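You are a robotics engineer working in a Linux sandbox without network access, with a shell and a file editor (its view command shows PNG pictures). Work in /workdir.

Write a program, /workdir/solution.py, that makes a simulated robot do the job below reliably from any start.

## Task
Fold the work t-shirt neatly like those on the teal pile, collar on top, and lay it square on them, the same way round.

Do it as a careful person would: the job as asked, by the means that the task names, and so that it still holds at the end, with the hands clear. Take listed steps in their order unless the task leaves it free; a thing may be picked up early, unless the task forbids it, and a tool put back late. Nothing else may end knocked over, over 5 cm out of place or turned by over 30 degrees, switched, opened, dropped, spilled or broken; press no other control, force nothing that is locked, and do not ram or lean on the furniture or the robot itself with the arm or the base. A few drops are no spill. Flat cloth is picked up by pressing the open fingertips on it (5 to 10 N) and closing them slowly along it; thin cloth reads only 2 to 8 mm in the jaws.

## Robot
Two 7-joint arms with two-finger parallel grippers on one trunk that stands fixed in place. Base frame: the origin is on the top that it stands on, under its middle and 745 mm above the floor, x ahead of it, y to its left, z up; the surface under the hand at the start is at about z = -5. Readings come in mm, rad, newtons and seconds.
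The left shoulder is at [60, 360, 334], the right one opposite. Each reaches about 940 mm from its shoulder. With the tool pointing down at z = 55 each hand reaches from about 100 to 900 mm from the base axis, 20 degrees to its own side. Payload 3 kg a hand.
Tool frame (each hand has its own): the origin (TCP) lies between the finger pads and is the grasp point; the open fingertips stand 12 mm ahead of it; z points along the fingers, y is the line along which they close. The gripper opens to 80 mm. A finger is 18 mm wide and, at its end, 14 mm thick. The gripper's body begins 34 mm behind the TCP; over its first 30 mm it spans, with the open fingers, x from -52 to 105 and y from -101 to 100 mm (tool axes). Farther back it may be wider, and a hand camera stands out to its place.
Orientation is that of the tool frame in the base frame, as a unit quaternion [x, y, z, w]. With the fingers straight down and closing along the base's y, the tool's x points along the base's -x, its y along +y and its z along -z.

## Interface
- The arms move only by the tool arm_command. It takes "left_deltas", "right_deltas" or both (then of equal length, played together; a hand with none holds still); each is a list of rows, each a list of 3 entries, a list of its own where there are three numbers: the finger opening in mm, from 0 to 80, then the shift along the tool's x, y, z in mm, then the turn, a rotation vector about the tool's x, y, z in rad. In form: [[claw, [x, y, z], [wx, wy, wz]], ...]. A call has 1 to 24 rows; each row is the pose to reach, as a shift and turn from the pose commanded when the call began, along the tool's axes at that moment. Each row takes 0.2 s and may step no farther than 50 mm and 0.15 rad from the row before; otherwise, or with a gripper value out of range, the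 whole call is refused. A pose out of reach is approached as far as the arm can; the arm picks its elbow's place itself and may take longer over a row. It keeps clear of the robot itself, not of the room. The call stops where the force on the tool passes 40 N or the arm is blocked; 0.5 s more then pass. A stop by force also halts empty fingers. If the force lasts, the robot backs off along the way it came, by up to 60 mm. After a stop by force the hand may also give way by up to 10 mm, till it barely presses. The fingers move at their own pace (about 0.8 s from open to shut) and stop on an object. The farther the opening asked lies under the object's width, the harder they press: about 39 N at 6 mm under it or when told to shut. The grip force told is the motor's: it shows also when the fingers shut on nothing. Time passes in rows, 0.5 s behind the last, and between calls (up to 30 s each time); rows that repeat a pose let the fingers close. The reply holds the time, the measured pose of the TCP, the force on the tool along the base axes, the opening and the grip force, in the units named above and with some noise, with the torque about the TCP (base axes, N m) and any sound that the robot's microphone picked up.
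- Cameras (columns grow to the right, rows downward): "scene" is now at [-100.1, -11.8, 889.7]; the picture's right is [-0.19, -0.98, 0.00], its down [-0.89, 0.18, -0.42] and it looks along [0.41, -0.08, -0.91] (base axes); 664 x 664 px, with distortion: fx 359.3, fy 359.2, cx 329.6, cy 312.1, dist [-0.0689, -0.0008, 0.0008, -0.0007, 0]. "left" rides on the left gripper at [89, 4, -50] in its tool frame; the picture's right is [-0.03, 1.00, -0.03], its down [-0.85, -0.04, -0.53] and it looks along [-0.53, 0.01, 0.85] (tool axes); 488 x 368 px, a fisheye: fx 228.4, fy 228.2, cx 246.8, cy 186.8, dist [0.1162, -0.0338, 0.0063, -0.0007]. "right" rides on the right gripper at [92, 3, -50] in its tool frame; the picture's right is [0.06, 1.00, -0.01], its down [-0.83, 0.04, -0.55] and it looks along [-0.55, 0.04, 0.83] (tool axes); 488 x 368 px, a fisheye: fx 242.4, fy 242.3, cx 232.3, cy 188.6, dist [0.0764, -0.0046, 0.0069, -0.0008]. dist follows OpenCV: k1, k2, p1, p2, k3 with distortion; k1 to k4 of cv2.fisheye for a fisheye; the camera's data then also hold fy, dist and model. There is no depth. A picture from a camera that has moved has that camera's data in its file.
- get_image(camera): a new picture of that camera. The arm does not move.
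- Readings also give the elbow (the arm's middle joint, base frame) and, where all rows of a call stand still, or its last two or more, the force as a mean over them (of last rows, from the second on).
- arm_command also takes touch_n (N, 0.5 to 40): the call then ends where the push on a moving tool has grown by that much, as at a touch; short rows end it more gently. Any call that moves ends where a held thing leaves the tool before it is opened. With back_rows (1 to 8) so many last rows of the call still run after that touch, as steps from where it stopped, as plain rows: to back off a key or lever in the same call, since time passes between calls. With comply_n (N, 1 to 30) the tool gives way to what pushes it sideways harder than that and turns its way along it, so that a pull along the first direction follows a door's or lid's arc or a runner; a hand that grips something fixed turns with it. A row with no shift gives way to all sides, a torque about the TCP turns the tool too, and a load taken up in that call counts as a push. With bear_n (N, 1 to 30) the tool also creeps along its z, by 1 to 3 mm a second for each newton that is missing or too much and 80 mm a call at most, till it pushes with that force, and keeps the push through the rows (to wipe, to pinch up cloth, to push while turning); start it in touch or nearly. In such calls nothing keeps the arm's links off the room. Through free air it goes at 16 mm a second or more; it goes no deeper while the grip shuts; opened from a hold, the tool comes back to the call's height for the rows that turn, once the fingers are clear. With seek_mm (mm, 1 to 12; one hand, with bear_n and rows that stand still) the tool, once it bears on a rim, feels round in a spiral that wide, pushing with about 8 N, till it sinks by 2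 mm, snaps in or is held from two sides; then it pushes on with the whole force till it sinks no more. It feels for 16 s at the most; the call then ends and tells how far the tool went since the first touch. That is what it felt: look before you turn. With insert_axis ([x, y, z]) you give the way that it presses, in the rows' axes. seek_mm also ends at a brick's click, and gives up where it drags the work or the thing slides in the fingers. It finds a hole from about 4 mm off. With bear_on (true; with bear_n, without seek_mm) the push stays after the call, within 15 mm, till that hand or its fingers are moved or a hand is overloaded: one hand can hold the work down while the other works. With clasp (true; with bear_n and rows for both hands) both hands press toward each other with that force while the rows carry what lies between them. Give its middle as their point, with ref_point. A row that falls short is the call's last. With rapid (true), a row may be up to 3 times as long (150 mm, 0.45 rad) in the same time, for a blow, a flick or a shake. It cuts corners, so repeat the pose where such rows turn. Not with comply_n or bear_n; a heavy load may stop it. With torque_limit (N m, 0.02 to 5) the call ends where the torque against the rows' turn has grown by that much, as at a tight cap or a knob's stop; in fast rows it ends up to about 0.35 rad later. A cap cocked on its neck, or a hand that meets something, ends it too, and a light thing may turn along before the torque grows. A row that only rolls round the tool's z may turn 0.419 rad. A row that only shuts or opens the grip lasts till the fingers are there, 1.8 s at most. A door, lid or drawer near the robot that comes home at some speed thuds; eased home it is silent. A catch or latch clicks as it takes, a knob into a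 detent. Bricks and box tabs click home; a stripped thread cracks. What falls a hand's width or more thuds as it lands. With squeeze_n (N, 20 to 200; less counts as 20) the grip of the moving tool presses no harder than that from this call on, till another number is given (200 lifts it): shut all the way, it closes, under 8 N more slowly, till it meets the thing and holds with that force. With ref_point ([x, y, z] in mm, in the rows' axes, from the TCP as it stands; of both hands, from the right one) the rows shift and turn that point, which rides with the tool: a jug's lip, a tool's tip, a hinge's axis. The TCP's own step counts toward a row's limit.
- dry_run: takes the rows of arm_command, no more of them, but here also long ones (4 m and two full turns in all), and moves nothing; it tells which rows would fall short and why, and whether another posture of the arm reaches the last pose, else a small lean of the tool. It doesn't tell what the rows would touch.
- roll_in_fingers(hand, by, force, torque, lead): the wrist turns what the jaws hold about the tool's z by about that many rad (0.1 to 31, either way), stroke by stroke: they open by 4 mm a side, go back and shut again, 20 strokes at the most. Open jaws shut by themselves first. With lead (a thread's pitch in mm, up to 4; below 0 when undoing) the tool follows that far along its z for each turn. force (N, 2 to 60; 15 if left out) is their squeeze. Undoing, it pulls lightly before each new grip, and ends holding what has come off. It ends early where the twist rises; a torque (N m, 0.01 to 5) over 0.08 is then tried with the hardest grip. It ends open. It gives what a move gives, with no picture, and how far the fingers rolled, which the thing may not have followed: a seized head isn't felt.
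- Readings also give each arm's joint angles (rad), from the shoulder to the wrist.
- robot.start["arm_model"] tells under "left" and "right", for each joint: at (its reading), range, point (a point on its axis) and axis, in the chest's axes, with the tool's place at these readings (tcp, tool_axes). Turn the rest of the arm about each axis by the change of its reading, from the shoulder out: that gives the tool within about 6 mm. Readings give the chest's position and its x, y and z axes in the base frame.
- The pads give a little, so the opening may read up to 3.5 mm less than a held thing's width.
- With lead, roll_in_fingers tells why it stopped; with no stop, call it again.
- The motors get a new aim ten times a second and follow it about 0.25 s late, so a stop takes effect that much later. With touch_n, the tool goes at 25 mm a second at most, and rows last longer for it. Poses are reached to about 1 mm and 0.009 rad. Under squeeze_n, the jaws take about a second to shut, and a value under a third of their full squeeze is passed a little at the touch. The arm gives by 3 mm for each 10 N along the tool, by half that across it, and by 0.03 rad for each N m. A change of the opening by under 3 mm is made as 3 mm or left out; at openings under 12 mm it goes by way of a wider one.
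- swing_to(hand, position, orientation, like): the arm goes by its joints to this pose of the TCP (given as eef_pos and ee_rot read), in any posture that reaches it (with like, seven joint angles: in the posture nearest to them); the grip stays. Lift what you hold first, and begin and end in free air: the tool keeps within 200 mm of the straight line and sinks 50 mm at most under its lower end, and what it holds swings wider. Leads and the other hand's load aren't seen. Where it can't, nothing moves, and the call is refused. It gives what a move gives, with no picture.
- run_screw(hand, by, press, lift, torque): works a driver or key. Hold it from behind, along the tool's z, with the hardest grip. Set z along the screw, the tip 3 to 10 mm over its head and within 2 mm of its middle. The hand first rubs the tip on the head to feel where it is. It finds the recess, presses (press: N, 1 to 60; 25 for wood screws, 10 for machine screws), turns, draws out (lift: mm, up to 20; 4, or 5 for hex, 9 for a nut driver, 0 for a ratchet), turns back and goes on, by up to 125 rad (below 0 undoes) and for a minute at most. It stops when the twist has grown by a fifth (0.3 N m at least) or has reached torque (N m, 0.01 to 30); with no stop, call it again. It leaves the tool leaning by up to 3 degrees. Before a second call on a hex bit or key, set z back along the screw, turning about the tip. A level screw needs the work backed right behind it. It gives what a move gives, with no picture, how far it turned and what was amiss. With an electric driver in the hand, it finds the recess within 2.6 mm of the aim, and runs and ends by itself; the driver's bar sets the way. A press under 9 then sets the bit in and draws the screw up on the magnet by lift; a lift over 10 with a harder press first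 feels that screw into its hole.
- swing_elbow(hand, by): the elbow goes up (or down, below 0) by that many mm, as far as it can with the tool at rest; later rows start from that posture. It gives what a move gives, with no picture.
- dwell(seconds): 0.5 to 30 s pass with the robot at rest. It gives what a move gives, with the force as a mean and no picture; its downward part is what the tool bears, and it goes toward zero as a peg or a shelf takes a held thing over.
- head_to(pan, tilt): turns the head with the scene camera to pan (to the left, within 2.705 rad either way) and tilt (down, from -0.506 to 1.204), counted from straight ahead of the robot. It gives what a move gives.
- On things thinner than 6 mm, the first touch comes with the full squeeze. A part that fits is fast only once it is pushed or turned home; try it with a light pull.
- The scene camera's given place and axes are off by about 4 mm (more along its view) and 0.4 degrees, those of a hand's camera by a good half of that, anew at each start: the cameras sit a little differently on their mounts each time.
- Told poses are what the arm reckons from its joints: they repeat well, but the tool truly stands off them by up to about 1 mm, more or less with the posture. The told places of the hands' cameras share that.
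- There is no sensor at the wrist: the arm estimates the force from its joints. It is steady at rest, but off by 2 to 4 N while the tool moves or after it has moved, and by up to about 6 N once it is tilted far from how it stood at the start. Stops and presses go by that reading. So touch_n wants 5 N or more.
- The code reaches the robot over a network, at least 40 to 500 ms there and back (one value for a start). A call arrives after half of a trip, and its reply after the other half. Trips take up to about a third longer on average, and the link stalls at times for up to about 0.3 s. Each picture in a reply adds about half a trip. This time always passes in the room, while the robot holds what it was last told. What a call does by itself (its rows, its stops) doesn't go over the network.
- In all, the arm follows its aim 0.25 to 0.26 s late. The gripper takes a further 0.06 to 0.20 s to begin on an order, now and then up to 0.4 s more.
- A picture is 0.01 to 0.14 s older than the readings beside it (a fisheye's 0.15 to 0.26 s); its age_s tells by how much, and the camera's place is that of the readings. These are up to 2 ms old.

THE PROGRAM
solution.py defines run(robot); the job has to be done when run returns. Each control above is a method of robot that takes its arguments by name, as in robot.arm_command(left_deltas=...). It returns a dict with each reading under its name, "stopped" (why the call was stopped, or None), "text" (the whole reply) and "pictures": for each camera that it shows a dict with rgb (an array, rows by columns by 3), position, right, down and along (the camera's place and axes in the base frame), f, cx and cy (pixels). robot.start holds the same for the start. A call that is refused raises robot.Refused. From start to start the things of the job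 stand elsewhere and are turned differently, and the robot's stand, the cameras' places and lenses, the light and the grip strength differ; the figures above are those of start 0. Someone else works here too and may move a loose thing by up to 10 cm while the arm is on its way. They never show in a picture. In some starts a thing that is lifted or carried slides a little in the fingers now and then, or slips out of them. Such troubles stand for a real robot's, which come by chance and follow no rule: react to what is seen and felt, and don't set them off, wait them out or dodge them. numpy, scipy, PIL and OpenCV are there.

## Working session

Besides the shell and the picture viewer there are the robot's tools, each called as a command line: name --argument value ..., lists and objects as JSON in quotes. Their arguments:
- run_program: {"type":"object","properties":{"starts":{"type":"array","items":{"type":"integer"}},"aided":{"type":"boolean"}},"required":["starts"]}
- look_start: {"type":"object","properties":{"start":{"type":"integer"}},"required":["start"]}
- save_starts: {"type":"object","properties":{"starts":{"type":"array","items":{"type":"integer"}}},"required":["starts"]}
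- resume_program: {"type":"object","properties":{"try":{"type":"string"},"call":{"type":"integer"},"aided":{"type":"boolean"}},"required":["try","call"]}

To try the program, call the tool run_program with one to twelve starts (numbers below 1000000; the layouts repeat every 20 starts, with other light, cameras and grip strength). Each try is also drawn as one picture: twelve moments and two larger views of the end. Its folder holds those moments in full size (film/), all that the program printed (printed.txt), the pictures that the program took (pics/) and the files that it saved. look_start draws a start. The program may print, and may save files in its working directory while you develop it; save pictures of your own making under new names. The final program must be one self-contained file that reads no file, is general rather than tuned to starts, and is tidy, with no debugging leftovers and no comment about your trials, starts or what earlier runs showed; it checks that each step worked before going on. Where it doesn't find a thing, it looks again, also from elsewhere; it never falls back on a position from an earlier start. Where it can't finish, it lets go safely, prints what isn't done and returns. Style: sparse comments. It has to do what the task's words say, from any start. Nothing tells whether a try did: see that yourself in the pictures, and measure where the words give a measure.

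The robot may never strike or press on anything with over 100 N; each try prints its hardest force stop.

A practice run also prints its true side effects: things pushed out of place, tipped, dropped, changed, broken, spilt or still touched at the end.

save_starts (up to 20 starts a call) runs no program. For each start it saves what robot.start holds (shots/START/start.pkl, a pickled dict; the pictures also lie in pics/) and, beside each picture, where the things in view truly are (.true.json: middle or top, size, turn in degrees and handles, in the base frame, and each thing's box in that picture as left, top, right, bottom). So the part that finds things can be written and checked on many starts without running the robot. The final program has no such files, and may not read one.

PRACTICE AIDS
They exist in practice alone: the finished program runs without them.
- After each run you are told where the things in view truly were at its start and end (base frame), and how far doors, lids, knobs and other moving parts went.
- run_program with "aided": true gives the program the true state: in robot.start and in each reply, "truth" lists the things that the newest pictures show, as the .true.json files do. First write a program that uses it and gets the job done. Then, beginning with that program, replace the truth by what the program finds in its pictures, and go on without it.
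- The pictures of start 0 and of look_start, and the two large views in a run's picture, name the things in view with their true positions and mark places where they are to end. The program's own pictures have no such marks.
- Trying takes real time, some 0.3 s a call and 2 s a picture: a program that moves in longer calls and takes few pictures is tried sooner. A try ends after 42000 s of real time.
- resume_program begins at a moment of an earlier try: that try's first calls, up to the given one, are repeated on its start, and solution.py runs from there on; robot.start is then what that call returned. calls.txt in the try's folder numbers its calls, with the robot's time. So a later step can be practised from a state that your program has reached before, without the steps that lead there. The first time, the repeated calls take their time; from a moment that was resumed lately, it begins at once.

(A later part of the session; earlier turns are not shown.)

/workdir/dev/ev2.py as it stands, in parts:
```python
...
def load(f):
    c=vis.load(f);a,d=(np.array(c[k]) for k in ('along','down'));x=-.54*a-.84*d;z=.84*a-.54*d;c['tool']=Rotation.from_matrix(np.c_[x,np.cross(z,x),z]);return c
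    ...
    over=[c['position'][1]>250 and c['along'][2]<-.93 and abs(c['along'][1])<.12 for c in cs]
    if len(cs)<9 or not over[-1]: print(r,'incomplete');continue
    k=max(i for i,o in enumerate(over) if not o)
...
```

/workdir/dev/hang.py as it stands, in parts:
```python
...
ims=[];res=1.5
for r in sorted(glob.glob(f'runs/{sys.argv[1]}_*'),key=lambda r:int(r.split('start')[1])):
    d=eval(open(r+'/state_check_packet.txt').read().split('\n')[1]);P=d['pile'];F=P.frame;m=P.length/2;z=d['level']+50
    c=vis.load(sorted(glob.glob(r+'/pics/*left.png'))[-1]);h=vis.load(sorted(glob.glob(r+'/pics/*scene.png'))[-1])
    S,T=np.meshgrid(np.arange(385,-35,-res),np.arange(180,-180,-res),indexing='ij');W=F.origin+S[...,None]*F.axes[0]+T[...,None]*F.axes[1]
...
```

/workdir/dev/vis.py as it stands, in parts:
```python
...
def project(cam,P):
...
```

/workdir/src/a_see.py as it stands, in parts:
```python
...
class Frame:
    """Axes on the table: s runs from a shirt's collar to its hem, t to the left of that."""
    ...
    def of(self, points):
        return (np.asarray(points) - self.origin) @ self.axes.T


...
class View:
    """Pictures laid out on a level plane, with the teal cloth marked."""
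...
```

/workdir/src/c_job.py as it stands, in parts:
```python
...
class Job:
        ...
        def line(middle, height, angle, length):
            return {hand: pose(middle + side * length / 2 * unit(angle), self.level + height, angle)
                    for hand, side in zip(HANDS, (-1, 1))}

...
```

run_program --starts '[120,121,122,123,124,125,126,127,128,129,130,131]'

```text
start 120: the program ran to its end; ended at 196 s after 76 calls; force stops 1, the hardest at 40 N; side effects: staff pile was pushed out of place; picture: runs/043_start120/film.png
truly, at the start (base frame, mm): work t-shirt middle [350.0, -5.0, 6.0], its own corners (two of the hem, then the upper outer ends) [[630.0, -169.0, -3.0], [593.0, 292.0, 9.0], [189.0, 290.0, 9.0], [269.0, -375.0, 2.0]], the middle of its top edge [124.0, -59.0, -3.0], 72% lying open
truly, at the end (base frame, mm): work t-shirt middle [436.0, 423.0, 49.0], its own corners (two of the hem, then the upper outer ends) [[287.0, 309.0, 47.0], [309.0, 472.0, 38.0], [386.0, 426.0, 59.0], [361.0, 468.0, 59.0]], the middle of its top edge [258.0, 420.0, 36.0], 28% lying open; folded work t-shirt middle [422.0, 416.0, 25.0], turned 91.0 degrees; folded work t-shirt middle [417.0, 421.0, 4.0], turned 89.0 degrees
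Not done: sliding the pile back to its place: stopped in row 3 (left hand): the force on the tool passed its limit at 40 N (the readings are from after the stop); the commanded pose is now the measured one

start 121: the program ran to its end; ended at 154 s after 76 calls; force stops 1, the hardest at 41 N; side effects: staff pile was pushed out of place; picture: runs/043_start121/film.png
truly, at the start (base frame, mm): work t-shirt middle [378.0, -30.0, 5.0], its own corners (two of the hem, then the upper outer ends) [[668.0, -173.0, -3.0], [599.0, 284.0, 8.0], [196.0, 253.0, 9.0], [323.0, -405.0, 2.0]], the middle of its top edge [156.0, -100.0, -3.0], 72% lying open; folded work t-shirt middle [402.0, 516.0, 25.0], turned 96.0 degrees; folded work t-shirt middle [398.0, 516.0, 4.0], turned 93.0 degrees
truly, at the end (base frame, mm): work t-shirt middle [434.0, 432.0, 50.0], its own corners (two of the hem, then the upper outer ends) [[296.0, 342.0, 39.0], [299.0, 523.0, 39.0], [388.0, 425.0, 51.0], [359.0, 477.0, 56.0]], the middle of its top edge [254.0, 433.0, 36.0], 29% lying open; folded work t-shirt middle [411.0, 425.0, 25.0], turned 94.0 degrees
Not done: sliding the pile back to its place: stopped in row 3 (left hand): the force on the tool passed its limit at 41 N (the readings are from after the stop); the commanded pose is now the measured one

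start 122: the program ran to its end; ended at 169 s after 75 calls; force stops 1, the hardest at 40 N; side effects: none; picture: runs/043_start122/film.png
truly, at the start (base frame, mm): work t-shirt middle [386.0, -30.0, 4.0], its own corners (two of the hem, then the upper outer ends) [[627.0, -246.0, -4.0], [683.0, 213.0, 7.0], [287.0, 292.0, 8.0], [232.0, -376.0, 1.0]], the middle of its top edge [153.0, -37.0, -4.0], 72% lying open; folded work t-shirt middle [478.0, 484.0, 23.0], turned 72.0 degrees; folded work t-shirt middle [477.0, 496.0, 3.0], turned 69.0 degrees
truly, at the end (base frame, mm): work t-shirt middle [487.0, 453.0, 47.0], its own corners (two of the hem, then the upper outer ends) [[325.0, 401.0, 41.0], [391.0, 553.0, 39.0], [422.0, 477.0, 42.0], [380.0, 473.0, 53.0]], the middle of its top edge [316.0, 524.0, 35.0], 29% lying open; folded work t-shirt middle [471.0, 445.0, 23.0], turned 73.0 degrees; folded work t-shirt middle [469.0, 458.0, 3.0], turned 70.0 degrees
Not done: sliding the pile back to its place: stopped in row 7 (left hand): the force on the tool passed its limit at 40 N (the readings are from after the stop); the commanded pose is now the measured one

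start 123: the program ran to its end; ended at 164 s after 79 calls; force stops 0; side effects: none; picture: runs/043_start123/film.png
truly, at the start (base frame, mm): work t-shirt middle [409.0, -31.0, 4.0], its own corners (two of the hem, then the upper outer ends) [[659.0, -236.0, -4.0], [696.0, 225.0, 7.0], [297.0, 287.0, 8.0], [270.0, -382.0, 1.0]], the middle of its top edge [177.0, -48.0, -4.0], 72% lying open; folded work t-shirt middle [537.0, 483.0, 24.0], turned 85.0 degrees; folded work t-shirt middle [532.0, 491.0, 3.0], turned 83.0 degrees
truly, at the end (base frame, mm): work t-shirt middle [549.0, 478.0, 50.0], its own corners (two of the hem, then the upper outer ends) [[398.0, 429.0, 38.0], [446.0, 594.0, 39.0], [489.0, 499.0, 57.0], [465.0, 507.0, 60.0]], the middle of its top edge [366.0, 458.0, 35.0], 29% lying open; folded work t-shirt middle [537.0, 479.0, 24.0], turned 87.0 degrees; folded work t-shirt middle [533.0, 484.0, 3.0], turned 85.0 degrees
Not done: folding the shirt in half and laying it square on the pile: it lies 34 mm off the pile's edges

start 124: the program ran to its end; ended at 159 s after 68 calls; force stops 0; side effects: none; picture: runs/043_start124/film.png
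truly, at the start (base frame, mm): work t-shirt middle [389.0, -60.0, 1.0], its own corners (two of the hem, then the upper outer ends) [[634.0, -272.0, -8.0], [683.0, 188.0, 4.0], [286.0, 260.0, 4.0], [241.0, -408.0, -2.0]], the middle of its top edge [156.0, -71.0, -8.0], 72% lying open; folded work t-shirt middle [459.0, 510.0, 20.0], turned 86.0 degrees
truly, at the end (base frame, mm): work t-shirt middle [352.0, 504.0, 64.0], its own corners (two of the hem, then the upper outer ends) [[348.0, 390.0, 31.0], [360.0, 580.0, 31.0], [357.0, 526.0, 35.0], [309.0, 491.0, 33.0]], the middle of its top edge [348.0, 508.0, 31.0], 13% lying open; folded work t-shirt middle [458.0, 506.0, 20.0], turned 88.0 degrees; folded work t-shirt middle [453.0, 507.0, 0.0], turned 85.0 degrees
Not done: folding the shirt in half and laying it square on the pile: an arm cannot reach its place

start 125: the program ran to its end; ended at 164 s after 77 calls; force stops 0; side effects: none; picture: runs/043_start125/film.png
truly, at the start (base frame, mm): work t-shirt middle [425.0, -44.0, 9.0], its own corners (two of the hem, then the upper outer ends) [[667.0, -260.0, 1.0], [722.0, 200.0, 12.0], [326.0, 277.0, 13.0], [272.0, -390.0, 5.0]], the middle of its top edge [192.0, -52.0, 1.0], 72% lying open; folded work t-shirt middle [520.0, 510.0, 28.0], turned 90.0 degrees
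truly, at the end (base frame, mm): work t-shirt middle [546.0, 512.0, 53.0], its own corners (two of the hem, then the upper outer ends) [[420.0, 418.0, 45.0], [425.0, 569.0, 44.0], [497.0, 526.0, 52.0], [459.0, 564.0, 64.0]], the middle of its top edge [360.0, 497.0, 40.0], 29% lying open; folded work t-shirt middle [523.0, 509.0, 28.0], turned 92.0 degrees; folded work t-shirt middle [519.0, 509.0, 8.0], turned 89.0 degrees

start 126: the program ran to its end; ended at 167 s after 76 calls; force stops 1, the hardest at 40 N; side effects: staff pile was pushed out of place; picture: runs/043_start126/film.png
truly, at the start (base frame, mm): work t-shirt middle [380.0, -57.0, 8.0], its own corners (two of the hem, then the upper outer ends) [[639.0, -251.0, -1.0], [656.0, 211.0, 11.0], [254.0, 255.0, 11.0], [256.0, -414.0, 4.0]], the middle of its top edge [149.0, -84.0, -1.0], 72% lying open; folded work t-shirt middle [545.0, 485.0, 27.0], turned 73.0 degrees; folded work t-shirt middle [544.0, 499.0, 6.0], turned 70.0 degrees
truly, at the end (base frame, mm): work t-shirt middle [531.0, 400.0, 51.0], its own corners (two of the hem, then the upper outer ends) [[382.0, 368.0, 45.0], [429.0, 528.0, 40.0], [483.0, 439.0, 52.0], [431.0, 430.0, 50.0]], the middle of its top edge [352.0, 460.0, 38.0], 30% lying open; folded work t-shirt middle [524.0, 404.0, 27.0], turned 72.0 degrees; folded work t-shirt middle [523.0, 416.0, 6.0], turned 69.0 degrees
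Not done: sliding the pile back to its place: stopped in row 3 (left hand): the force on the tool passed its limit at 40 N (the readings are from after the stop); the commanded pose is now the measured one

start 127: the program ran to its end; ended at 174 s after 77 calls; force stops 0; side effects: none; picture: runs/043_start127/film.png
truly, at the start (base frame, mm): work t-shirt middle [378.0, -65.0, 6.0], its own corners (two of the hem, then the upper outer ends) [[650.0, -241.0, -3.0], [635.0, 221.0, 9.0], [232.0, 238.0, 10.0], [279.0, -430.0, 2.0]], the middle of its top edge [149.0, -107.0, -3.0], 72% lying open; folded work t-shirt middle [419.0, 504.0, 25.0], turned 98.0 degrees; folded work t-shirt middle [414.0, 509.0, 5.0], turned 95.0 degrees
truly, at the end (base frame, mm): work t-shirt middle [439.0, 504.0, 49.0], its own corners (two of the hem, then the upper outer ends) [[301.0, 415.0, 40.0], [292.0, 550.0, 39.0], [381.0, 469.0, 40.0], [360.0, 545.0, 52.0]], the middle of its top edge [260.0, 478.0, 37.0], 27% lying open; folded work t-shirt middle [423.0, 498.0, 25.0], turned 99.0 degrees; folded work t-shirt middle [418.0, 501.0, 5.0], turned 97.0 degrees

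start 128: the program ran to its end; ended at 169 s after 76 calls; force stops 0; side effects: none; picture: runs/043_start128/film.png
truly, at the start (base frame, mm): work t-shirt middle [375.0, -32.0, 2.0], its own corners (two of the hem, then the upper outer ends) [[650.0, -204.0, -6.0], [628.0, 258.0, 5.0], [224.0, 269.0, 6.0], [282.0, -398.0, -1.0]], the middle of its top edge [147.0, -78.0, -6.0], 72% lying open; folded work t-shirt middle [552.0, 496.0, 21.0], turned 85.0 degrees; folded work t-shirt middle [546.0, 503.0, 1.0], turned 82.0 degrees
truly, at the end (base frame, mm): work t-shirt middle [570.0, 483.0, 45.0], its own corners (two of the hem, then the upper outer ends) [[440.0, 396.0, 44.0], [447.0, 576.0, 36.0], [510.0, 499.0, 37.0], [484.0, 530.0, 47.0]], the middle of its top edge [379.0, 492.0, 33.0], 30% lying open; folded work t-shirt middle [550.0, 490.0, 21.0], turned 86.0 degrees; folded work t-shirt middle [546.0, 495.0, 1.0], turned 84.0 degrees

start 129: the program ran to its end; ended at 161 s after 76 calls; force stops 1, the hardest at 40 N; side effects: staff pile was pushed out of place; picture: runs/043_start129/film.png
truly, at the start (base frame, mm): work t-shirt middle [368.0, 1.0, 7.0], its own corners (two of the hem, then the upper outer ends) [[651.0, -155.0, -2.0], [603.0, 305.0, 10.0], [199.0, 292.0, 10.0], [295.0, -370.0, 3.0]], the middle of its top edge [143.0, -58.0, -2.0], 72% lying open; folded work t-shirt middle [385.0, 535.0, 26.0], turned 88.0 degrees; folded work t-shirt middle [380.0, 549.0, 6.0], turned 86.0 degrees
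truly, at the end (base frame, mm): work t-shirt middle [405.0, 457.0, 49.0], its own corners (two of the hem, then the upper outer ends) [[266.0, 361.0, 40.0], [278.0, 524.0, 43.0], [332.0, 475.0, 41.0], [340.0, 430.0, 57.0]], the middle of its top edge [220.0, 464.0, 38.0], 28% lying open
Not done: sliding the pile back to its place: stopped in row 7 (left hand): the force on the tool passed its limit at 40 N (the readings are from after the stop); the commanded pose is now the measured one

start 130: the program ran to its end; ended at 169 s after 86 calls; force stops 0; side effects: none; picture: runs/043_start130/film.png
truly, at the start (base frame, mm): work t-shirt middle [402.0, -90.0, 4.0], its own corners (two of the hem, then the upper outer ends) [[706.0, -203.0, -5.0], [591.0, 245.0, 7.0], [194.0, 175.0, 7.0], [384.0, -468.0, 0.0]], the middle of its top edge [188.0, -181.0, -5.0], 72% lying open; folded work t-shirt middle [399.0, 467.0, 23.0], turned 104.0 degrees; folded work t-shirt middle [394.0, 466.0, 3.0], turned 101.0 degrees
truly, at the end (base frame, mm): work t-shirt middle [417.0, 466.0, 49.0], its own corners (two of the hem, then the upper outer ends) [[316.0, 376.0, 42.0], [317.0, 498.0, 40.0], [345.0, 495.0, 61.0], [320.0, 480.0, 65.0]], the middle of its top edge [235.0, 419.0, 34.0], 29% lying open; folded work t-shirt middle [399.0, 458.0, 23.0], turned 105.0 degrees; folded work t-shirt middle [395.0, 455.0, 3.0], turned 102.0 degrees

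start 131: the program ran to its end; ended at 166 s after 77 calls; force stops 1, the hardest at 40 N; side effects: staff pile was pushed out of place; picture: runs/043_start131/film.png
truly, at the start (base frame, mm): work t-shirt middle [353.0, 11.0, 7.0], its own corners (two of the hem, then the upper outer ends) [[615.0, -180.0, -1.0], [625.0, 283.0, 10.0], [223.0, 321.0, 11.0], [235.0, -348.0, 4.0]], the middle of its top edge [122.0, -20.0, -1.0], 72% lying open; folded work t-shirt middle [459.0, 531.0, 26.0], turned 85.0 degrees; folded work t-shirt middle [454.0, 540.0, 6.0], turned 83.0 degrees
truly, at the end (base frame, mm): work t-shirt middle [464.0, 430.0, 51.0], its own corners (two of the hem, then the upper outer ends) [[313.0, 377.0, 46.0], [361.0, 514.0, 40.0], [397.0, 465.0, 48.0], [387.0, 491.0, 64.0]], the middle of its top edge [279.0, 451.0, 38.0], 27% lying open; folded work t-shirt middle [447.0, 428.0, 26.0], turned 82.0 degrees; folded work t-shirt middle [443.0, 441.0, 6.0], turned 79.0 degrees
Not done: sliding the pile back to its place: stopped in row 3 (left hand): the force on the tool passed its limit at 40 N (the readings are from after the stop); the commanded pose is now the measured one
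```

```bash
cd /workdir && for s in 120 121 122 124; do echo == $s; tail -n 12 runs/043_start$s/calls.txt | cut -c1-260; done; ls runs/043_start121 runs/043_start121/film runs/043_start121/pics | head -80; diff dev/sol_036.py solution.py
```

```text
== 120
65 163.4 s arm_command
66 165.5 s arm_command
67 171.9 s arm_command
68 173.5 s arm_command
69 176.5 s arm_command
70 177.1 s get_image
71 181.8 s arm_command
72 186.4 s arm_command
73 188.8 s arm_command
74 190.5 s arm_command
75 192.3 s arm_command
76 196.1 s arm_command
== 121
65 127.5 s arm_command
66 129.1 s arm_command
67 134.9 s arm_command
68 136.1 s arm_command
69 138.4 s arm_command
70 138.4 s get_image
71 142.3 s arm_command
72 146.4 s arm_command
73 148.0 s arm_command
74 149.2 s arm_command
75 150.5 s arm_command
76 153.7 s arm_command
== 122
64 137.7 s arm_command
65 139.1 s arm_command
66 140.9 s arm_command
67 147.0 s arm_command
68 148.4 s arm_command
69 151.1 s arm_command
70 151.4 s get_image
71 156.2 s arm_command
72 160.8 s arm_command
73 162.9 s arm_command
74 164.7 s arm_command
75 168.8 s arm_command
== 124
57 109.0 s arm_command
58 113.9 s arm_command
59 128.6 s arm_command
60 135.1 s arm_command
61 136.2 s arm_command
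62 140.6 s arm_command
63 144.6 s arm_command
64 148.8 s arm_command
65 153.9 s arm_command
66 155.5 s arm_command
67 159.1 s arm_command
68 159.3 s get_image
runs/043_start121:
calls.txt
film
film.png
pics
printed.txt
solution.py

runs/043_start121/film:
00_0s.png
01_6s.png
02_17s.png
03_32s.png
04_50s.png
05_63s.png
06_88s.png
07_99s.png
08_112s.png
09_128s.png
10_142s.png
11_154s.png

runs/043_start121/pics:
000_left.json
000_left.png
000_right.json
000_right.png
000_scene.json
000_scene.png
001_scene.json
001_scene.png
003_left.json
003_left.png
005_left.json
005_left.png
007_left.json
007_left.png
013_left.json
013_left.png
014_right.json
014_right.png
017_left.json
017_left.png
040_left.json
040_left.png
041_right.json
041_right.png
043_left.json
043_left.png
051_left.json
051_left.png
069_scene.json
069_scene.png
072_left.json
072_left.png
088_left.json
088_left.png
223c223
<     shoulder = neck.at(crossing(*neck.of(body.edge).T, -half).min() + 20, -half)
---
>     shoulder = neck.at(crossing(*neck.of(body.edge).T, 9 - half).min() + 20, 9 - half)
293,294c293,294
<     edge = edge[(s > pile.length / 2) & (np.abs(t) < pile.width)]
<     if len(edge) < 150:
---
>     edge = edge[(s > 0.55 * pile.length) & (np.abs(t) < 0.9 * pile.width)]
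>     if len(edge) < 80:
657,664c657,667
<         def line(s, height, slack=0, lean=0, droop=0):
<             return {hand: pose(bench.at(s, t), self.level + height - lower, bench.angle - 90, lean * bench.axes[0])
<                     for hand, t, lower in (("left", self.span - slack / 2, 0), ("right", slack / 2, droop))}
< 
<         width = self.pile.width - 13  # the folds open a little later on
<         arms.carry(line(-240, 515), line(-240, 510), line(-235, 500), line(-75, 375),
<                    line(0, width + 38, droop=15), line(0, width + 12, droop=15), line(-60, width - 38, 5, droop=15),
<                    line(82 - width, 90, 10, 10, 5), line(22 - width, 26, 20, 18), step=25)
---
>         def track(t, inward, width, droop):
>             path = [(-240, 515, 0, 0), (-240, 510, 0, 0), (-235, 500, 0, 0), (-75, 375, 0, 0),
>                     (0, width + 38 - droop, 0, 0), (0, width + 12 - droop, 0, 0), (-60, width - 38 - droop, 2.5, 0),
>                     (82 - width, 90 - droop / 3, 5, 10), (22 - width, 26, 10, 18), (5 - width, 80, 0, 10)]
>             return [pose(bench.at(s, t + inward * slack), self.level + height, bench.angle - 90, lean * bench.axes[0])
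>                     for s, height, slack, lean in path]
> 
>         # Narrower than the pile, most of all at the collar: the folds open a little when the strip hangs.
>         tracks = track(self.span, -1, self.pile.width - 39, 0), track(0, 1, self.pile.width - 15, 15)
>         *stations, clear = (dict(zip(HANDS, poses)) for poses in zip(*tracks))
>         arms.carry(*stations, step=25)
666c669
<         arms.move(line(5 - width, 80, 0, 10))
---
>         arms.move(clear)
707c710
<                                  self.level + 20.5 + height, frame.angle - side * 90, 27 * side * frame.axes[1])}
---
>                                  self.level + 16.5 + height, frame.angle - side * 90, 27 * side * frame.axes[1])}
711c714
<         if not arms.move(station(pile.frame, 35, 4), station(pile.frame, 20), step=15, touch_n=15):
---
>         if not arms.move(station(pile.frame, 35, 6), station(pile.frame, 20), step=15, touch_n=15):
718c721
<         for pushes_left in range(3, -1, -1):
---
>         for pushes_left in range(5, -1, -1):
753a757,770
>     def open_pleats(self):
>         """Shows the shirt to the head, and rolls each hand outward by as much as it hangs too narrow under it."""
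>         arms, ahead = self.arms, Frame((420, 20), 0)
>         arms.carry(self.across(ahead, 0, 430), step=35)
>         self.robot.dwell(seconds=0.5)
>         view = View([arms.picture("scene")], self.level + 80)
>         s, t = ahead.of(view.GRID[view.cloth]).T
>         ends = t[(np.abs(s + 25) < 50) & (np.abs(t) < 175)]
>         if not len(ends):
>             raise Failed("the shirt does not hang down from the hands")
>         for hand, reach, most in (("left", ends.max(), 5), ("right", -ends.min(), 9)):
>             self.apart[hand] -= np.clip((self.pile.width / 2 + 8 - reach) / 2.2, 0, most)
>         arms.carry(self.across(ahead, 0, 430))
> 
759c776,777
<             return self.across(self.pile.frame, s, self.pile_top - self.level + height)
---
>             aim = Frame(self.pile.frame.at(0, 4), self.pile.frame.angle - 1)
>             return self.across(aim, s, self.pile_top - self.level + height)
832c850
<                 job.lay_on_pile, job.smooth_fold, job.check_packet)
---
>                 job.open_pleats, job.lay_on_pile, job.smooth_fold, job.check_packet)
```

View /workdir/runs/043_start121/film.png

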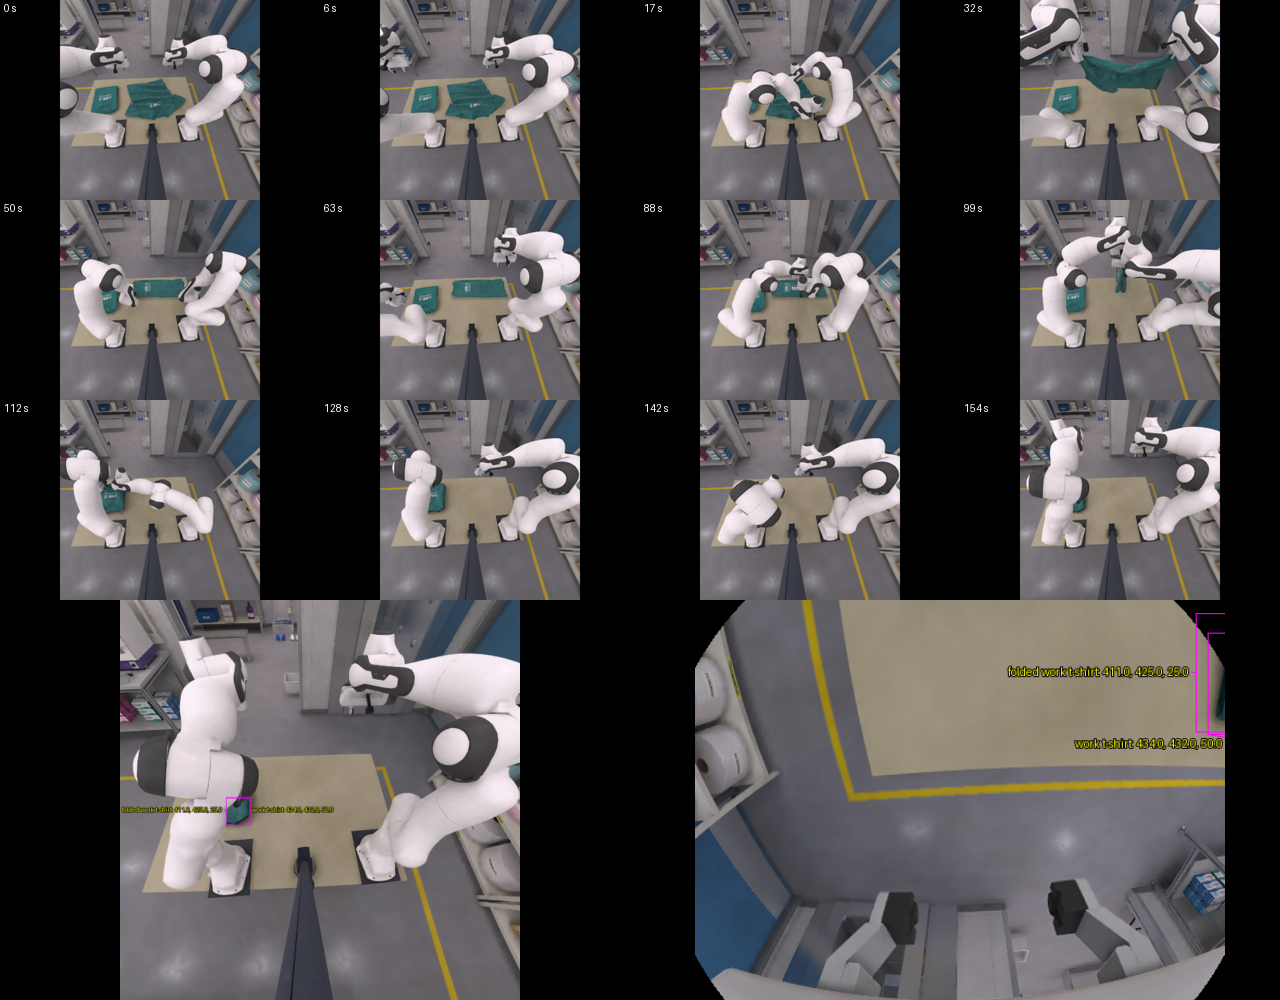

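```bash
cd /workdir && python - <<'E'
import glob,json
true={120:4,121:4,122:3,123:3,124:0,125:8,126:6,127:5,128:1,129:6,130:3,131:6}
for s in true:
    fs=sorted(glob.glob(f'runs/043_start{s}/pics/*left.json'))
    zs=[json.load(open(f))['position'][2] for f in fs]
    print(s,[round(z-520,1) for z in zs if abs(z-515)<25],'true',true[s]-10)
E
python dev/ev2.py 6 043; cat dev/build.py; ls dev; ls -d runs/04[0-2]*; cat runs/042*/printed.txt | head -40
```

```text
120 [-1.8, -1.3, -1.7, -2.5, -2.8, -3.3] true -6
121 [-1.1, -0.6, -0.7, -2.8, -2.7, -5.6] true -6
122 [-5.3, -4.6, -4.9, -6.4, -6.4, -8.5] true -7
123 [-4.4, -4.2, -4.6, -6.1, -5.7, -9.2, -9.3] true -7
124 [-2.5, -2.8, -2.4, -8.8, -9.0, -7.4] true -10
125 [-3.3, -3.1, -3.6, 0.4, -0.2, -0.3, -0.8] true -2
126 [-0.5, -0.6, -0.4, 3.6, 3.1, -1.3] true -4
127 [-5.5, -5.4, -5.7, -3.8, -4.1, -8.5, -8.8] true -5
128 [-1.2, -0.6, -1.4, -5.9, -6.0, -8.0, -8.3] true -9
129 [-5.4, -5.5, -5.5, -4.5, -3.3, -7.7] true -4
130 [-5.1, -4.5, -4.8, -6.2, -6.4, -11.2, -11.0, -10.8] true -7
131 [-3.9, -4.2, -4.1, -2.2, -2.2, -6.2] true -4
start120 pile 349 272 at [421. 419.] size 363 276 beyond box [-2, -2, -2, 1] stick 5 neck -1 turn 1.6
start121 pile 350 273 at [409. 425.] size 360 284 beyond box [-6, 2, 14, -3] stick 7 neck 16 turn -1.8
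start122 pile 349 272 at [473. 448.] size 365 281 beyond box [4, 1, 17, -9] stick 7 neck 27 turn -1.2
start123 pile 348 271 at [537. 480.] size 360 282 beyond box [8, -5, 9, 16] stick 20 neck -36 turn 3.7
"""build.py first last [run-folder-for-state] [extra.py] : dev build of solution.py"""
import sys,glob,re
src=''.join(open(f).read() for f in sorted(glob.glob('src/*.py')))
for x in sys.argv[3:]:
    if x.endswith('.py'): src+='\n'+open(x).read()
steps=eval(re.findall(r'^STEPS = (\[.*\])',src,re.M)[-1])
a,b=sys.argv[1:3];todo=steps[steps.index(a):steps.index(b)+1];state='';n=0
for x in sys.argv[3:]:
    if not x.endswith('.py'):
        x,_,nm=x.partition(':')
        n,state=open(f'runs/{x}/state_{nm or a}.txt').read().split('\n');print('resume',x,'call',n)
open('solution.py','w').write(src+f'\nTODO={todo!r}\nCALL0={n}\nSTATE={state!r}\n'+open('dev/devrun.py').read())
compile(open('solution.py').read(),'s','exec')
arm.py
build.py
chain.py
devrun.py
e1.py
e2.py
e3.py
e4.py
ev.py
ev2.py
final.py
fz.py
geo.pkl
geo.py
hang.py
lg.sh
lib0.py
mkair.py
old_job_028.py
old_job_031.py
old_job_drag.py
old_job_facedown.py
old_move_028.py
seg0.py
sheet.py
sol_036.py
stack.py
t1.py
t2.py
t3.py
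tv.py
vis.py
x_air.py
x_air2.py
x_air3.py
x_air4.py
x_air5.py
x_air6.py
x_dry.py
x_hang.py
x_pinch.py
x_pinch2.py
x_push.py
x_push2.py
x_side.py
x_smooth.py
x_table.py
runs/040_start58
runs/041_start79
runs/042_start79
0 13.7 0.7; -2 11.6 2.4; -4 9.7 2.0; -6 8.3 4.2; -8 8.3 8.0; 
9.4 [-2.3, 2.7, 2.7] ;9.5 [-0.8, 1.5, 0.9] ;8.6 [-0.1, 1.8, 1.1] ;8.8 [-1.0, 1.1, 1.3] ;8.9 [-0.9, 1.6, 2.0] ;8.9 [-0.2, 1.8, 1.7] ;9.2 [-0.4, 3.3, 1.4] ;8.9 [-0.5, 3.1, 1.0] ;9.1 [0.5, 2.9, 1.0] ;9.0 [-1.1, 2.3, -0.6] ;[(29, 0.48)] END 59 94.7 wall 34Traceback (most recent call last):
  File "/workdir/dev/ev2.py", line 15, in <module>
    P=find_folded(View([cs[k-1]],top).patch_at(at(cs[k-1])),0);F=P.frame;m=P.length/2;z=top+20
  File "<string>", line 279, in find_folded
  File "<string>", line 279, in <genexpr>
  File "<string>", line 53, in fit_line
Failed: too little of an edge is in view
```

```bash
cd /workdir && sed -i 's/^    if len(cs)<9 or not over\[-1\]: print/    if len(cs)<9 or not over[-1] or "reach" in open(r+"\/printed.txt").read(): print/' dev/ev2.py && python dev/ev2.py 6 036 && cp pics/t.png pics/t036.png && python dev/ev2.py 6 043; cat dev/devrun.py; cat dev/ev.py | head -40
```

```text
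start100 pile 348 273 at [420. 545.] size 372 286 beyond box [1, 1, 9, 7] stick 8 neck -4 turn 1.8
start101 pile 348 271 at [405. 515.] size 363 277 beyond box [-3, 0, 6, -5] stick 6 neck 4 turn 0.1
start102 pile 349 272 at [477. 483.] size 368 284 beyond box [6, -6, -1, 12] stick 6 neck -14 turn 2.3
start103 pile 345 269 at [542. 483.] size 359 277 beyond box [4, -10, -1, 10] stick 14 neck -12 turn 1.1
start104 pile 349 272 at [458. 508.] size 360 295 beyond box [1, -6, 5, 15] stick 7 neck 1 turn 1.8
start105 pile 346 270 at [530. 510.] size 354 265 beyond box [-10, -3, -5, -7] stick 5 neck 1 turn 1.0
start106 pile 348 271 at [544. 480.] size 361 279 beyond box [-2, -2, -5, 11] stick 5 neck -9 turn 2.8
start107 pile 348 271 at [419. 510.] size 366 270 beyond box [3, 0, 0, -7] stick 6 neck 2 turn 1.7
start110 pile 349 274 at [402. 463.] size 361 273 beyond box [5, -11, -3, 5] stick 7 neck -7 turn 3.1
start114 pile 349 272 at [350. 576.] size 365 289 beyond box [2, -4, 9, 9] stick 6 neck -9 turn 2.5
start117 pile 349 271 at [339. 497.] size 364 284 beyond box [7, 2, -3, 25] stick 20 neck -23 turn 1.3
start119 pile 354 275 at [418. 602.] size 374 278 beyond box [9, 0, -1, 12] stick 10 neck -3 turn 3.4
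start120 pile 349 272 at [421. 419.] size 363 276 beyond box [-2, -2, -2, 1] stick 5 neck -1 turn 1.6
start121 pile 350 273 at [409. 425.] size 360 284 beyond box [-6, 2, 14, -3] stick 7 neck 16 turn -1.8
start122 pile 349 272 at [473. 448.] size 365 281 beyond box [4, 1, 17, -9] stick 7 neck 27 turn -1.2
start123 pile 348 271 at [537. 480.] size 360 282 beyond box [8, -5, 9, 16] stick 20 neck -36 turn 3.7
runs/043_start124 incomplete
start125 pile 345 268 at [528. 513.] size 365 269 beyond box [-4, 2, -8, 5] stick 7 neck -9 turn 2.9
start126 pile 349 271 at [526. 402.] size 371 273 beyond box [9, -6, -6, 6] stick 7 neck -2 turn 1.4
start127 pile 348 271 at [421. 497.] size 357 266 beyond box [-2, -5, -4, -3] stick 7 neck 5 turn 0.7
start128 pile 348 270 at [551. 490.] size 371 286 beyond box [1, 4, -5, 20] stick 8 neck -16 turn 2.6
start129 pile 350 273 at [383. 457.] size 367 268 beyond box [0, 2, -1, 3] stick 10 neck 3 turn 1.1
start130 pile 350 273 at [398. 458.] size 371 281 beyond box [-1, 8, 6, 6] stick 9 neck 1 turn 0.2
start131 pile 349 271 at [446. 433.] size 368 264 beyond box [1, -1, -2, -5] stick 8 neck -3 turn -0.2


import pickle, base64, traceback, time
class Spy:
    def __init__(s, r, n=0): s.r = r; s.start = r.start; s.n = n; s.log = open('log.txt', 'w'); s.last = r.start
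    def __getattr__(s, k):
        f = getattr(s.r, k)
        if k == 'Refused': return f
        def call(**kw):
            s.n += 1; l = f(**kw)
            if k == 'dry_run':
                print(s.n, 'dry', l['text'][:150], file=s.log); return l
            if k == 'get_image':
                print(s.n, 'pic', kw['camera'], file=s.log); return l
            s.last = l
            print(s.n, k[:3], kw.get('camera', ''), 't', l['time_s'], (l['stopped'] or '')[:60], *([f"| {h[0]} {l[h+'_eef_pos']} F{l[h+'_force']} o{l[h+'_opening']} g{l[h+'_gripper_force']} q{np.round(l[h+'_joint angles'],1).tolist()}" for h in HANDS] if k != 'get_image' else []), file=s.log, flush=True)
            for x in l['text'].split('\n'):
                if k != 'get_image' and not x.startswith(('time_s', 'left_', 'right_', 'left joints', 'right joints', 'chest', 'head pan', 'stops so')) and 'as was asked' not in x: print('  NOTE', s.n, x.replace('hand out of reach, approached as far as the arm can','')[:120]); print(l['left_joint angles'], l['right_joint angles'], file=s.log)
            return l
        return call
def run(robot):
    spy = Spy(robot, CALL0); job = Job(spy); t0 = time.time()
    global V
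    V = int(np.linalg.norm(np.array(HOMES) - robot.start['left_eef_pos'], axis=1).argmin())
    if STATE:
        d = eval(STATE); job.arms.pose = d.pop('_pose'); job.arms.grip = d.pop('_grip'); job.__dict__.update(d)
    def rp(v):
        if isinstance(v, Frame): return f'Frame({rp(v.origin)},{float(v.angle)})'
        if isinstance(v, np.ndarray): return f'np.array({v.tolist()})'
        if isinstance(v, dict): return '{' + ','.join(f'{k!r}:{rp(x)}' for k, x in v.items()) + '}'
        if hasattr(v, '_fields'): return type(v).__name__ + '(' + ','.join(map(rp, v)) + ')'
        if isinstance(v, (list, tuple)): return '[' + ','.join(map(rp, v)) + ']'
        if isinstance(v, np.generic): return repr(v.item())
        return repr(v) if isinstance(v, (int, float, str)) else 'None'
    for name in TODO or STEPS:
        d = {k: v for k, v in job.__dict__.items() if k not in ('arms', 'robot')}; d['_pose'] = job.arms.pose; d['_grip'] = job.arms.grip
        open(f'state_{name}.txt', 'w').write(f'{spy.n}\n' + rp(d))
        print(f'[{name} @{spy.n} t{spy.last["time_s"]:.0f}]', file=spy.log)
        try: getattr(job, name)()
        except Exception as e:
            print('EXC', name, traceback.format_exc()[-350:] if not isinstance(e, Failed) else e); break
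    print([(round(t['top_z'] - job.level), t['lies_open']) for t in robot.get_image(camera='left').get('truth', []) if 'lies_open' in t], end=' ')
    print('END', spy.n, spy.last['time_s'], 'wall', round(time.time() - t0))
HOMES = [[652.6, 241.7, 344.1], [618.7, 262.2, 242.1], [573.5, 213.1, 246.8], [542.6, 244.4, 250.6], [508.1, 154.9, 318.9], [578.4, 342.5, 244.9], [605.2, 223.5, 289.7], [635.7, 169.1, 298.5], [598.0, 276.6, 278.5], [565.2, 310.4, 286.9], [540.0, 147.2, 284.6], [552.0, 280.4, 272.9], [573.4, 228.3, 300.0], [531.5, 224.0, 268.5], [553.6, 268.1, 325.0], [550.2, 255.6, 304.0], [587.7, 195.9, 300.0], [580.8, 230.7, 307.2], [640.3, 245.3, 265.9], [540.2, 399.8, 244.0]]
"""ev.py cols run... : packet right after laying, in the drawn pile's frame (red: true box size, yellow: seen size)"""
import sys,glob,os;sys.path[:0]=['dev']
import vis
exec(''.join(open(f).read() for f in sorted(glob.glob('src/*.py'))))
ims=[];res=float(os.environ.get('RES',1.5))
runs=[r for a in sys.argv[2:] for r in sorted(glob.glob(f'runs/{a}'+('' if 'start' in a else '_*')),key=lambda r:int(r.split('start')[1]))]
for r in runs:
    if not os.path.exists(r+'/state_return_pile.txt'): continue
    n,d=open(r+'/state_return_pile.txt').read().split('\n');d=eval(d);F=d.get('drawn',d['pile']).frame;P=d['pile']
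    pics=[l.split() for l in open(r+'/log.txt') if ' pic ' in l];k=max(i for i,l in enumerate(pics) if int(l[0])<=int(n) and l[2]=='left')
    f=[x for x in sorted(glob.glob(r+'/pics/*.png')) if not os.path.basename(x).startswith('000')];c=vis.load(f[k]);z=d['level']+50
    S,T=np.meshgrid(np.arange(420,-60,-res),np.arange(190,-190,-res),indexing='ij');W=F.origin+S[...,None]*F.axes[0]+T[...,None]*F.axes[1]
    u,v,_=project(c,np.dstack([W,0*S+z]));im=cv2.remap(np.ascontiguousarray(c['rgb'][...,::-1]),u,v,cv2.INTER_CUBIC)
    px=lambda s,t:(int((190-t)/res),int((420-s)/res));m=P.length/2
    cv2.rectangle(im,px(m+186,143),px(m-186,-143),(0,0,255),1)
    cv2.putText(im,r[5:],(3,12),0,.45,(0,0,0));ims.append(im)
    p=View([c],z).patch_at(F.at(m,0));s,t=F.of(p.outline).T
    try: nk=F.of(find_neck(p,F.origin,130)).round().astype(int).tolist()
    except Failed: nk=None
    print(r[5:],'tips',nk,'end',[round(s[abs(t-q)<8].max()) for q in (-100,0,100)],'sides',[(round(t[abs(s-q)<8].min()),round(t[abs(s-q)<8].max())) for q in (60,180,310)])
cols=int(sys.argv[1])
while len(ims)%cols: ims.append(ims[0]*0)
cv2.imwrite('pics/t.png',np.vstack([np.hstack(ims[i:i+cols]) for i in range(0,len(ims),cols)]))
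```

View /workdir/pics/t.png

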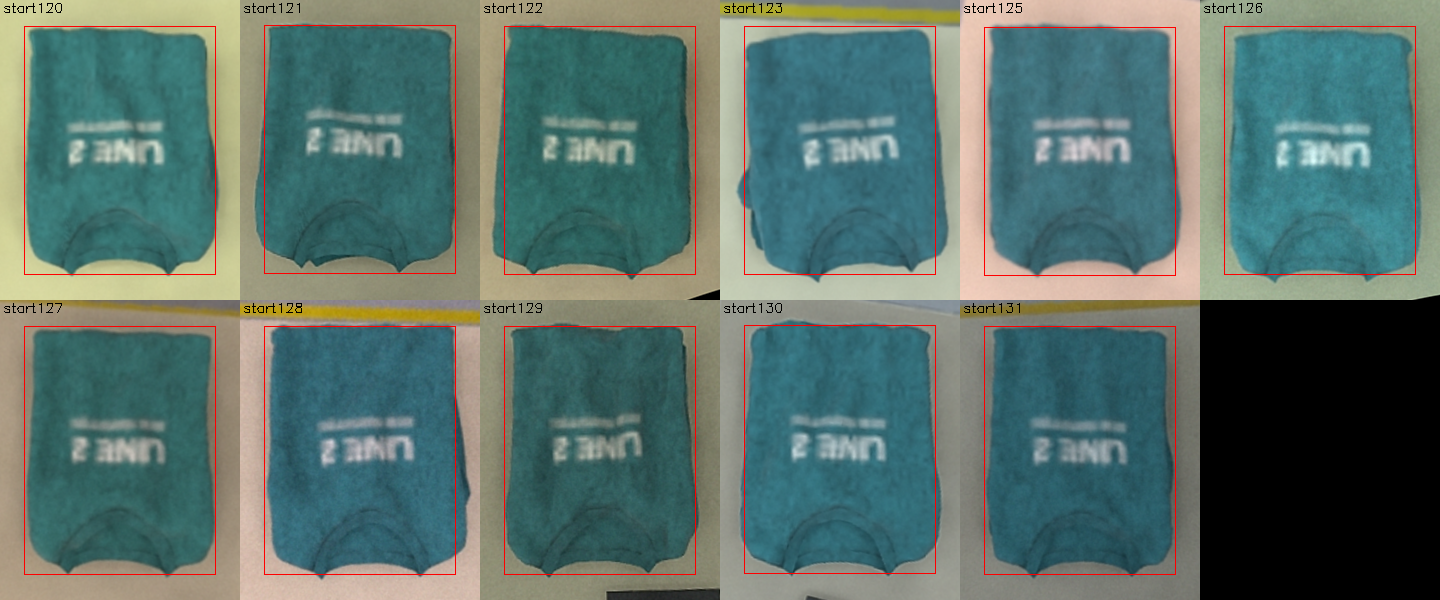

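View /workdir/pics/t036.png

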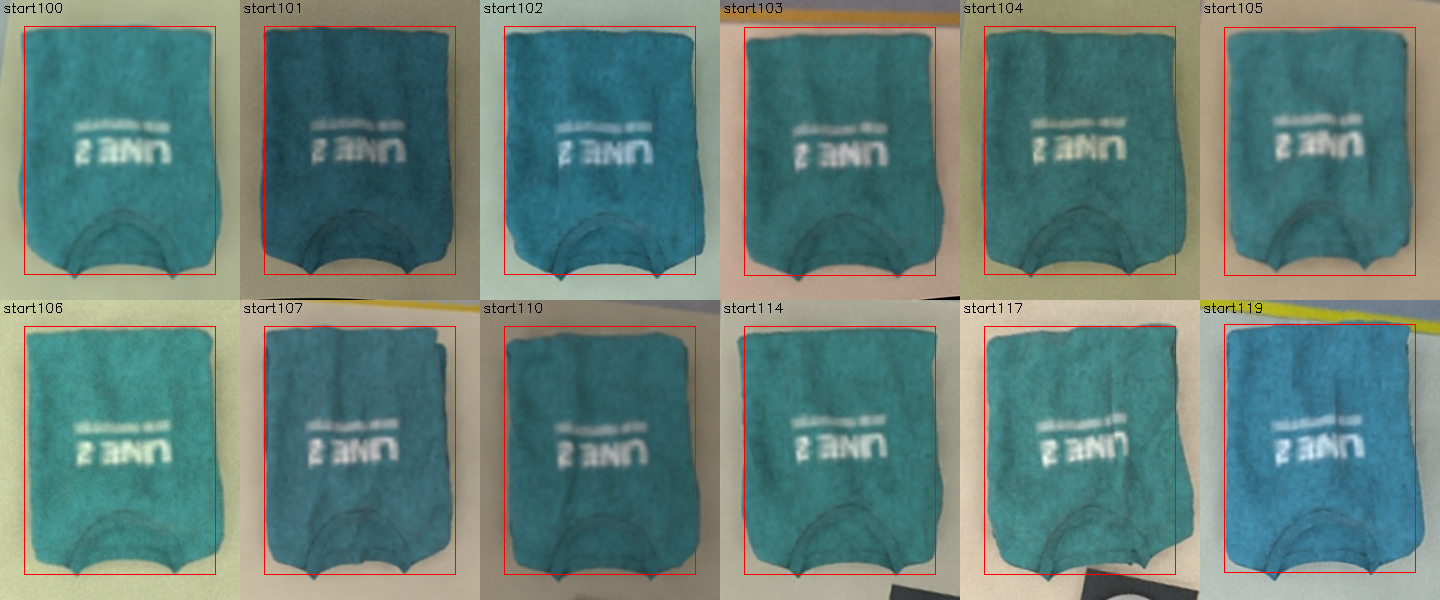

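```bash
cd /workdir && cat dev/hang.py && cat > dev/hang2.py <<'E'
import sys,glob,os;sys.path[:0]=['dev']
import vis
exec(''.join(open(f).read() for f in sorted(glob.glob('src/*.py'))))
ims=[]
for r in sorted(glob.glob(f'runs/{sys.argv[1]}_*'),key=lambda r:int(r.split('start')[1])):
    f=sorted(glob.glob(r+'/pics/*scene.png'))[2];c=vis.load(f)
    ahead=Frame((420,20),0);view=View([c],75);s,t=ahead.of(view.GRID[view.cloth]).T
    e=t[(np.abs(s+25)<50)&(np.abs(t)<175)]
    print(r[9:],e.min(),e.max(),'fan L,R',[round(float(np.clip((144-x)/2.2,0,m)),1) for x,m in ((e.max(),5),(-e.min(),9))])
    Z,T=np.meshgrid(np.arange(480,20,-1.5),np.arange(180,-180,-1.5),indexing='ij')
    u,v,_=project(c,np.dstack([0*Z+400,T+20,Z]));im=cv2.remap(np.ascontiguousarray(c['rgb'][...,::-1]),u,v,cv2.INTER_CUBIC)
    for q in (-136,0,136): cv2.line(im,(int((180-q)/1.5),0),(int((180-q)/1.5),400),(0,0,255),1)
    cv2.putText(im,r[9:],(3,12),0,.45,(0,255,255));ims.append(im)
while len(ims)%6: ims.append(ims[0]*0)
cv2.imwrite('pics/h.png',np.vstack([np.hstack(ims[i:i+6]) for i in range(0,len(ims),6)]))
E
python dev/hang2.py 043
```

```text
import sys,glob,os;sys.path[:0]=['dev']
import vis
exec(''.join(open(f).read() for f in sorted(glob.glob('src/*.py'))))
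ims=[];res=1.5
for r in sorted(glob.glob(f'runs/{sys.argv[1]}_*'),key=lambda r:int(r.split('start')[1])):
    d=eval(open(r+'/state_check_packet.txt').read().split('\n')[1]);P=d['pile'];F=P.frame;m=P.length/2;z=d['level']+50
    c=vis.load(sorted(glob.glob(r+'/pics/*left.png'))[-1]);h=vis.load(sorted(glob.glob(r+'/pics/*scene.png'))[-1])
    S,T=np.meshgrid(np.arange(385,-35,-res),np.arange(180,-180,-res),indexing='ij');W=F.origin+S[...,None]*F.axes[0]+T[...,None]*F.axes[1]
    u,v,_=project(c,np.dstack([W,0*S+z]));im=cv2.remap(np.ascontiguousarray(c['rgb'][...,::-1]),u,v,cv2.INTER_CUBIC)
    px=lambda s,t:(int((180-t)/res),int((385-s)/res));cv2.rectangle(im,px(m+186,143),px(m-186,-143),(0,0,255),1);cv2.putText(im,r[9:],(3,12),0,.45,(0,0,0))
    Z,Y=np.meshgrid(np.arange(330,-60,-2*res),20+np.arange(180,-180,-res),indexing='ij')
    u,v,_=project(h,np.dstack([0*Z+395,Y,Z+d['level']]));i2=cv2.remap(np.ascontiguousarray(h['rgb'][...,::-1]),u,v,cv2.INTER_CUBIC);i2[:,120]=(0,0,255)
    ims.append(np.vstack([im,i2]))
    p=View([c],z).patch_at(F.at(m,0));s,t=F.of(p.outline).T;nk=F.of(find_neck(p,F.origin,130))
    try:
        q=View([h],d['level']+80).patch_at(np.array([450,20]));hk=np.array(find_neck(q,np.array([400,20]),150))-[420,20];a,b=(q.outline-[420,20]).T;lo=a<hk[:,0].mean()+45
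        hs=f'hang t {hk[:,1].mean():.0f} s {hk[:,0].round()} sh {b[lo].min():.0f} {b[lo].max():.0f}'
    except Failed as e: hs='none'
    print(r[14:],f'neck {nk[:,1].mean():.0f} tips',nk[:,0].round(),'sides',round(t[s<150].min()),round(t[s<150].max()),round(t[s>280].min()),round(t[s>280].max()),'end',round(s.max()),'|',hs)
while len(ims)%6: ims.append(ims[0]*0)
cv2.imwrite('pics/t.png',np.vstack([np.hstack(ims[i:i+6]) for i in range(0,len(ims),6)]))
start120 -130.0 144.0 fan L,R [0.0, 6.4]
start121 -132.0 154.0 fan L,R [0.0, 5.5]
start122 -132.0 142.0 fan L,R [0.9, 5.5]
start123 -164.0 136.0 fan L,R [3.6, 0.0]
start124 -108.0 130.0 fan L,R [5.0, 9.0]
start125 -128.0 142.0 fan L,R [0.9, 7.3]
start126 -148.0 126.0 fan L,R [5.0, 0.0]
start127 -132.0 148.0 fan L,R [0.0, 5.5]
start128 -134.0 146.0 fan L,R [0.0, 4.5]
start129 -140.0 136.0 fan L,R [3.6, 1.8]
start130 -150.0 142.0 fan L,R [0.9, 0.0]
start131 -122.0 144.0 fan L,R [0.0, 9.0]
```

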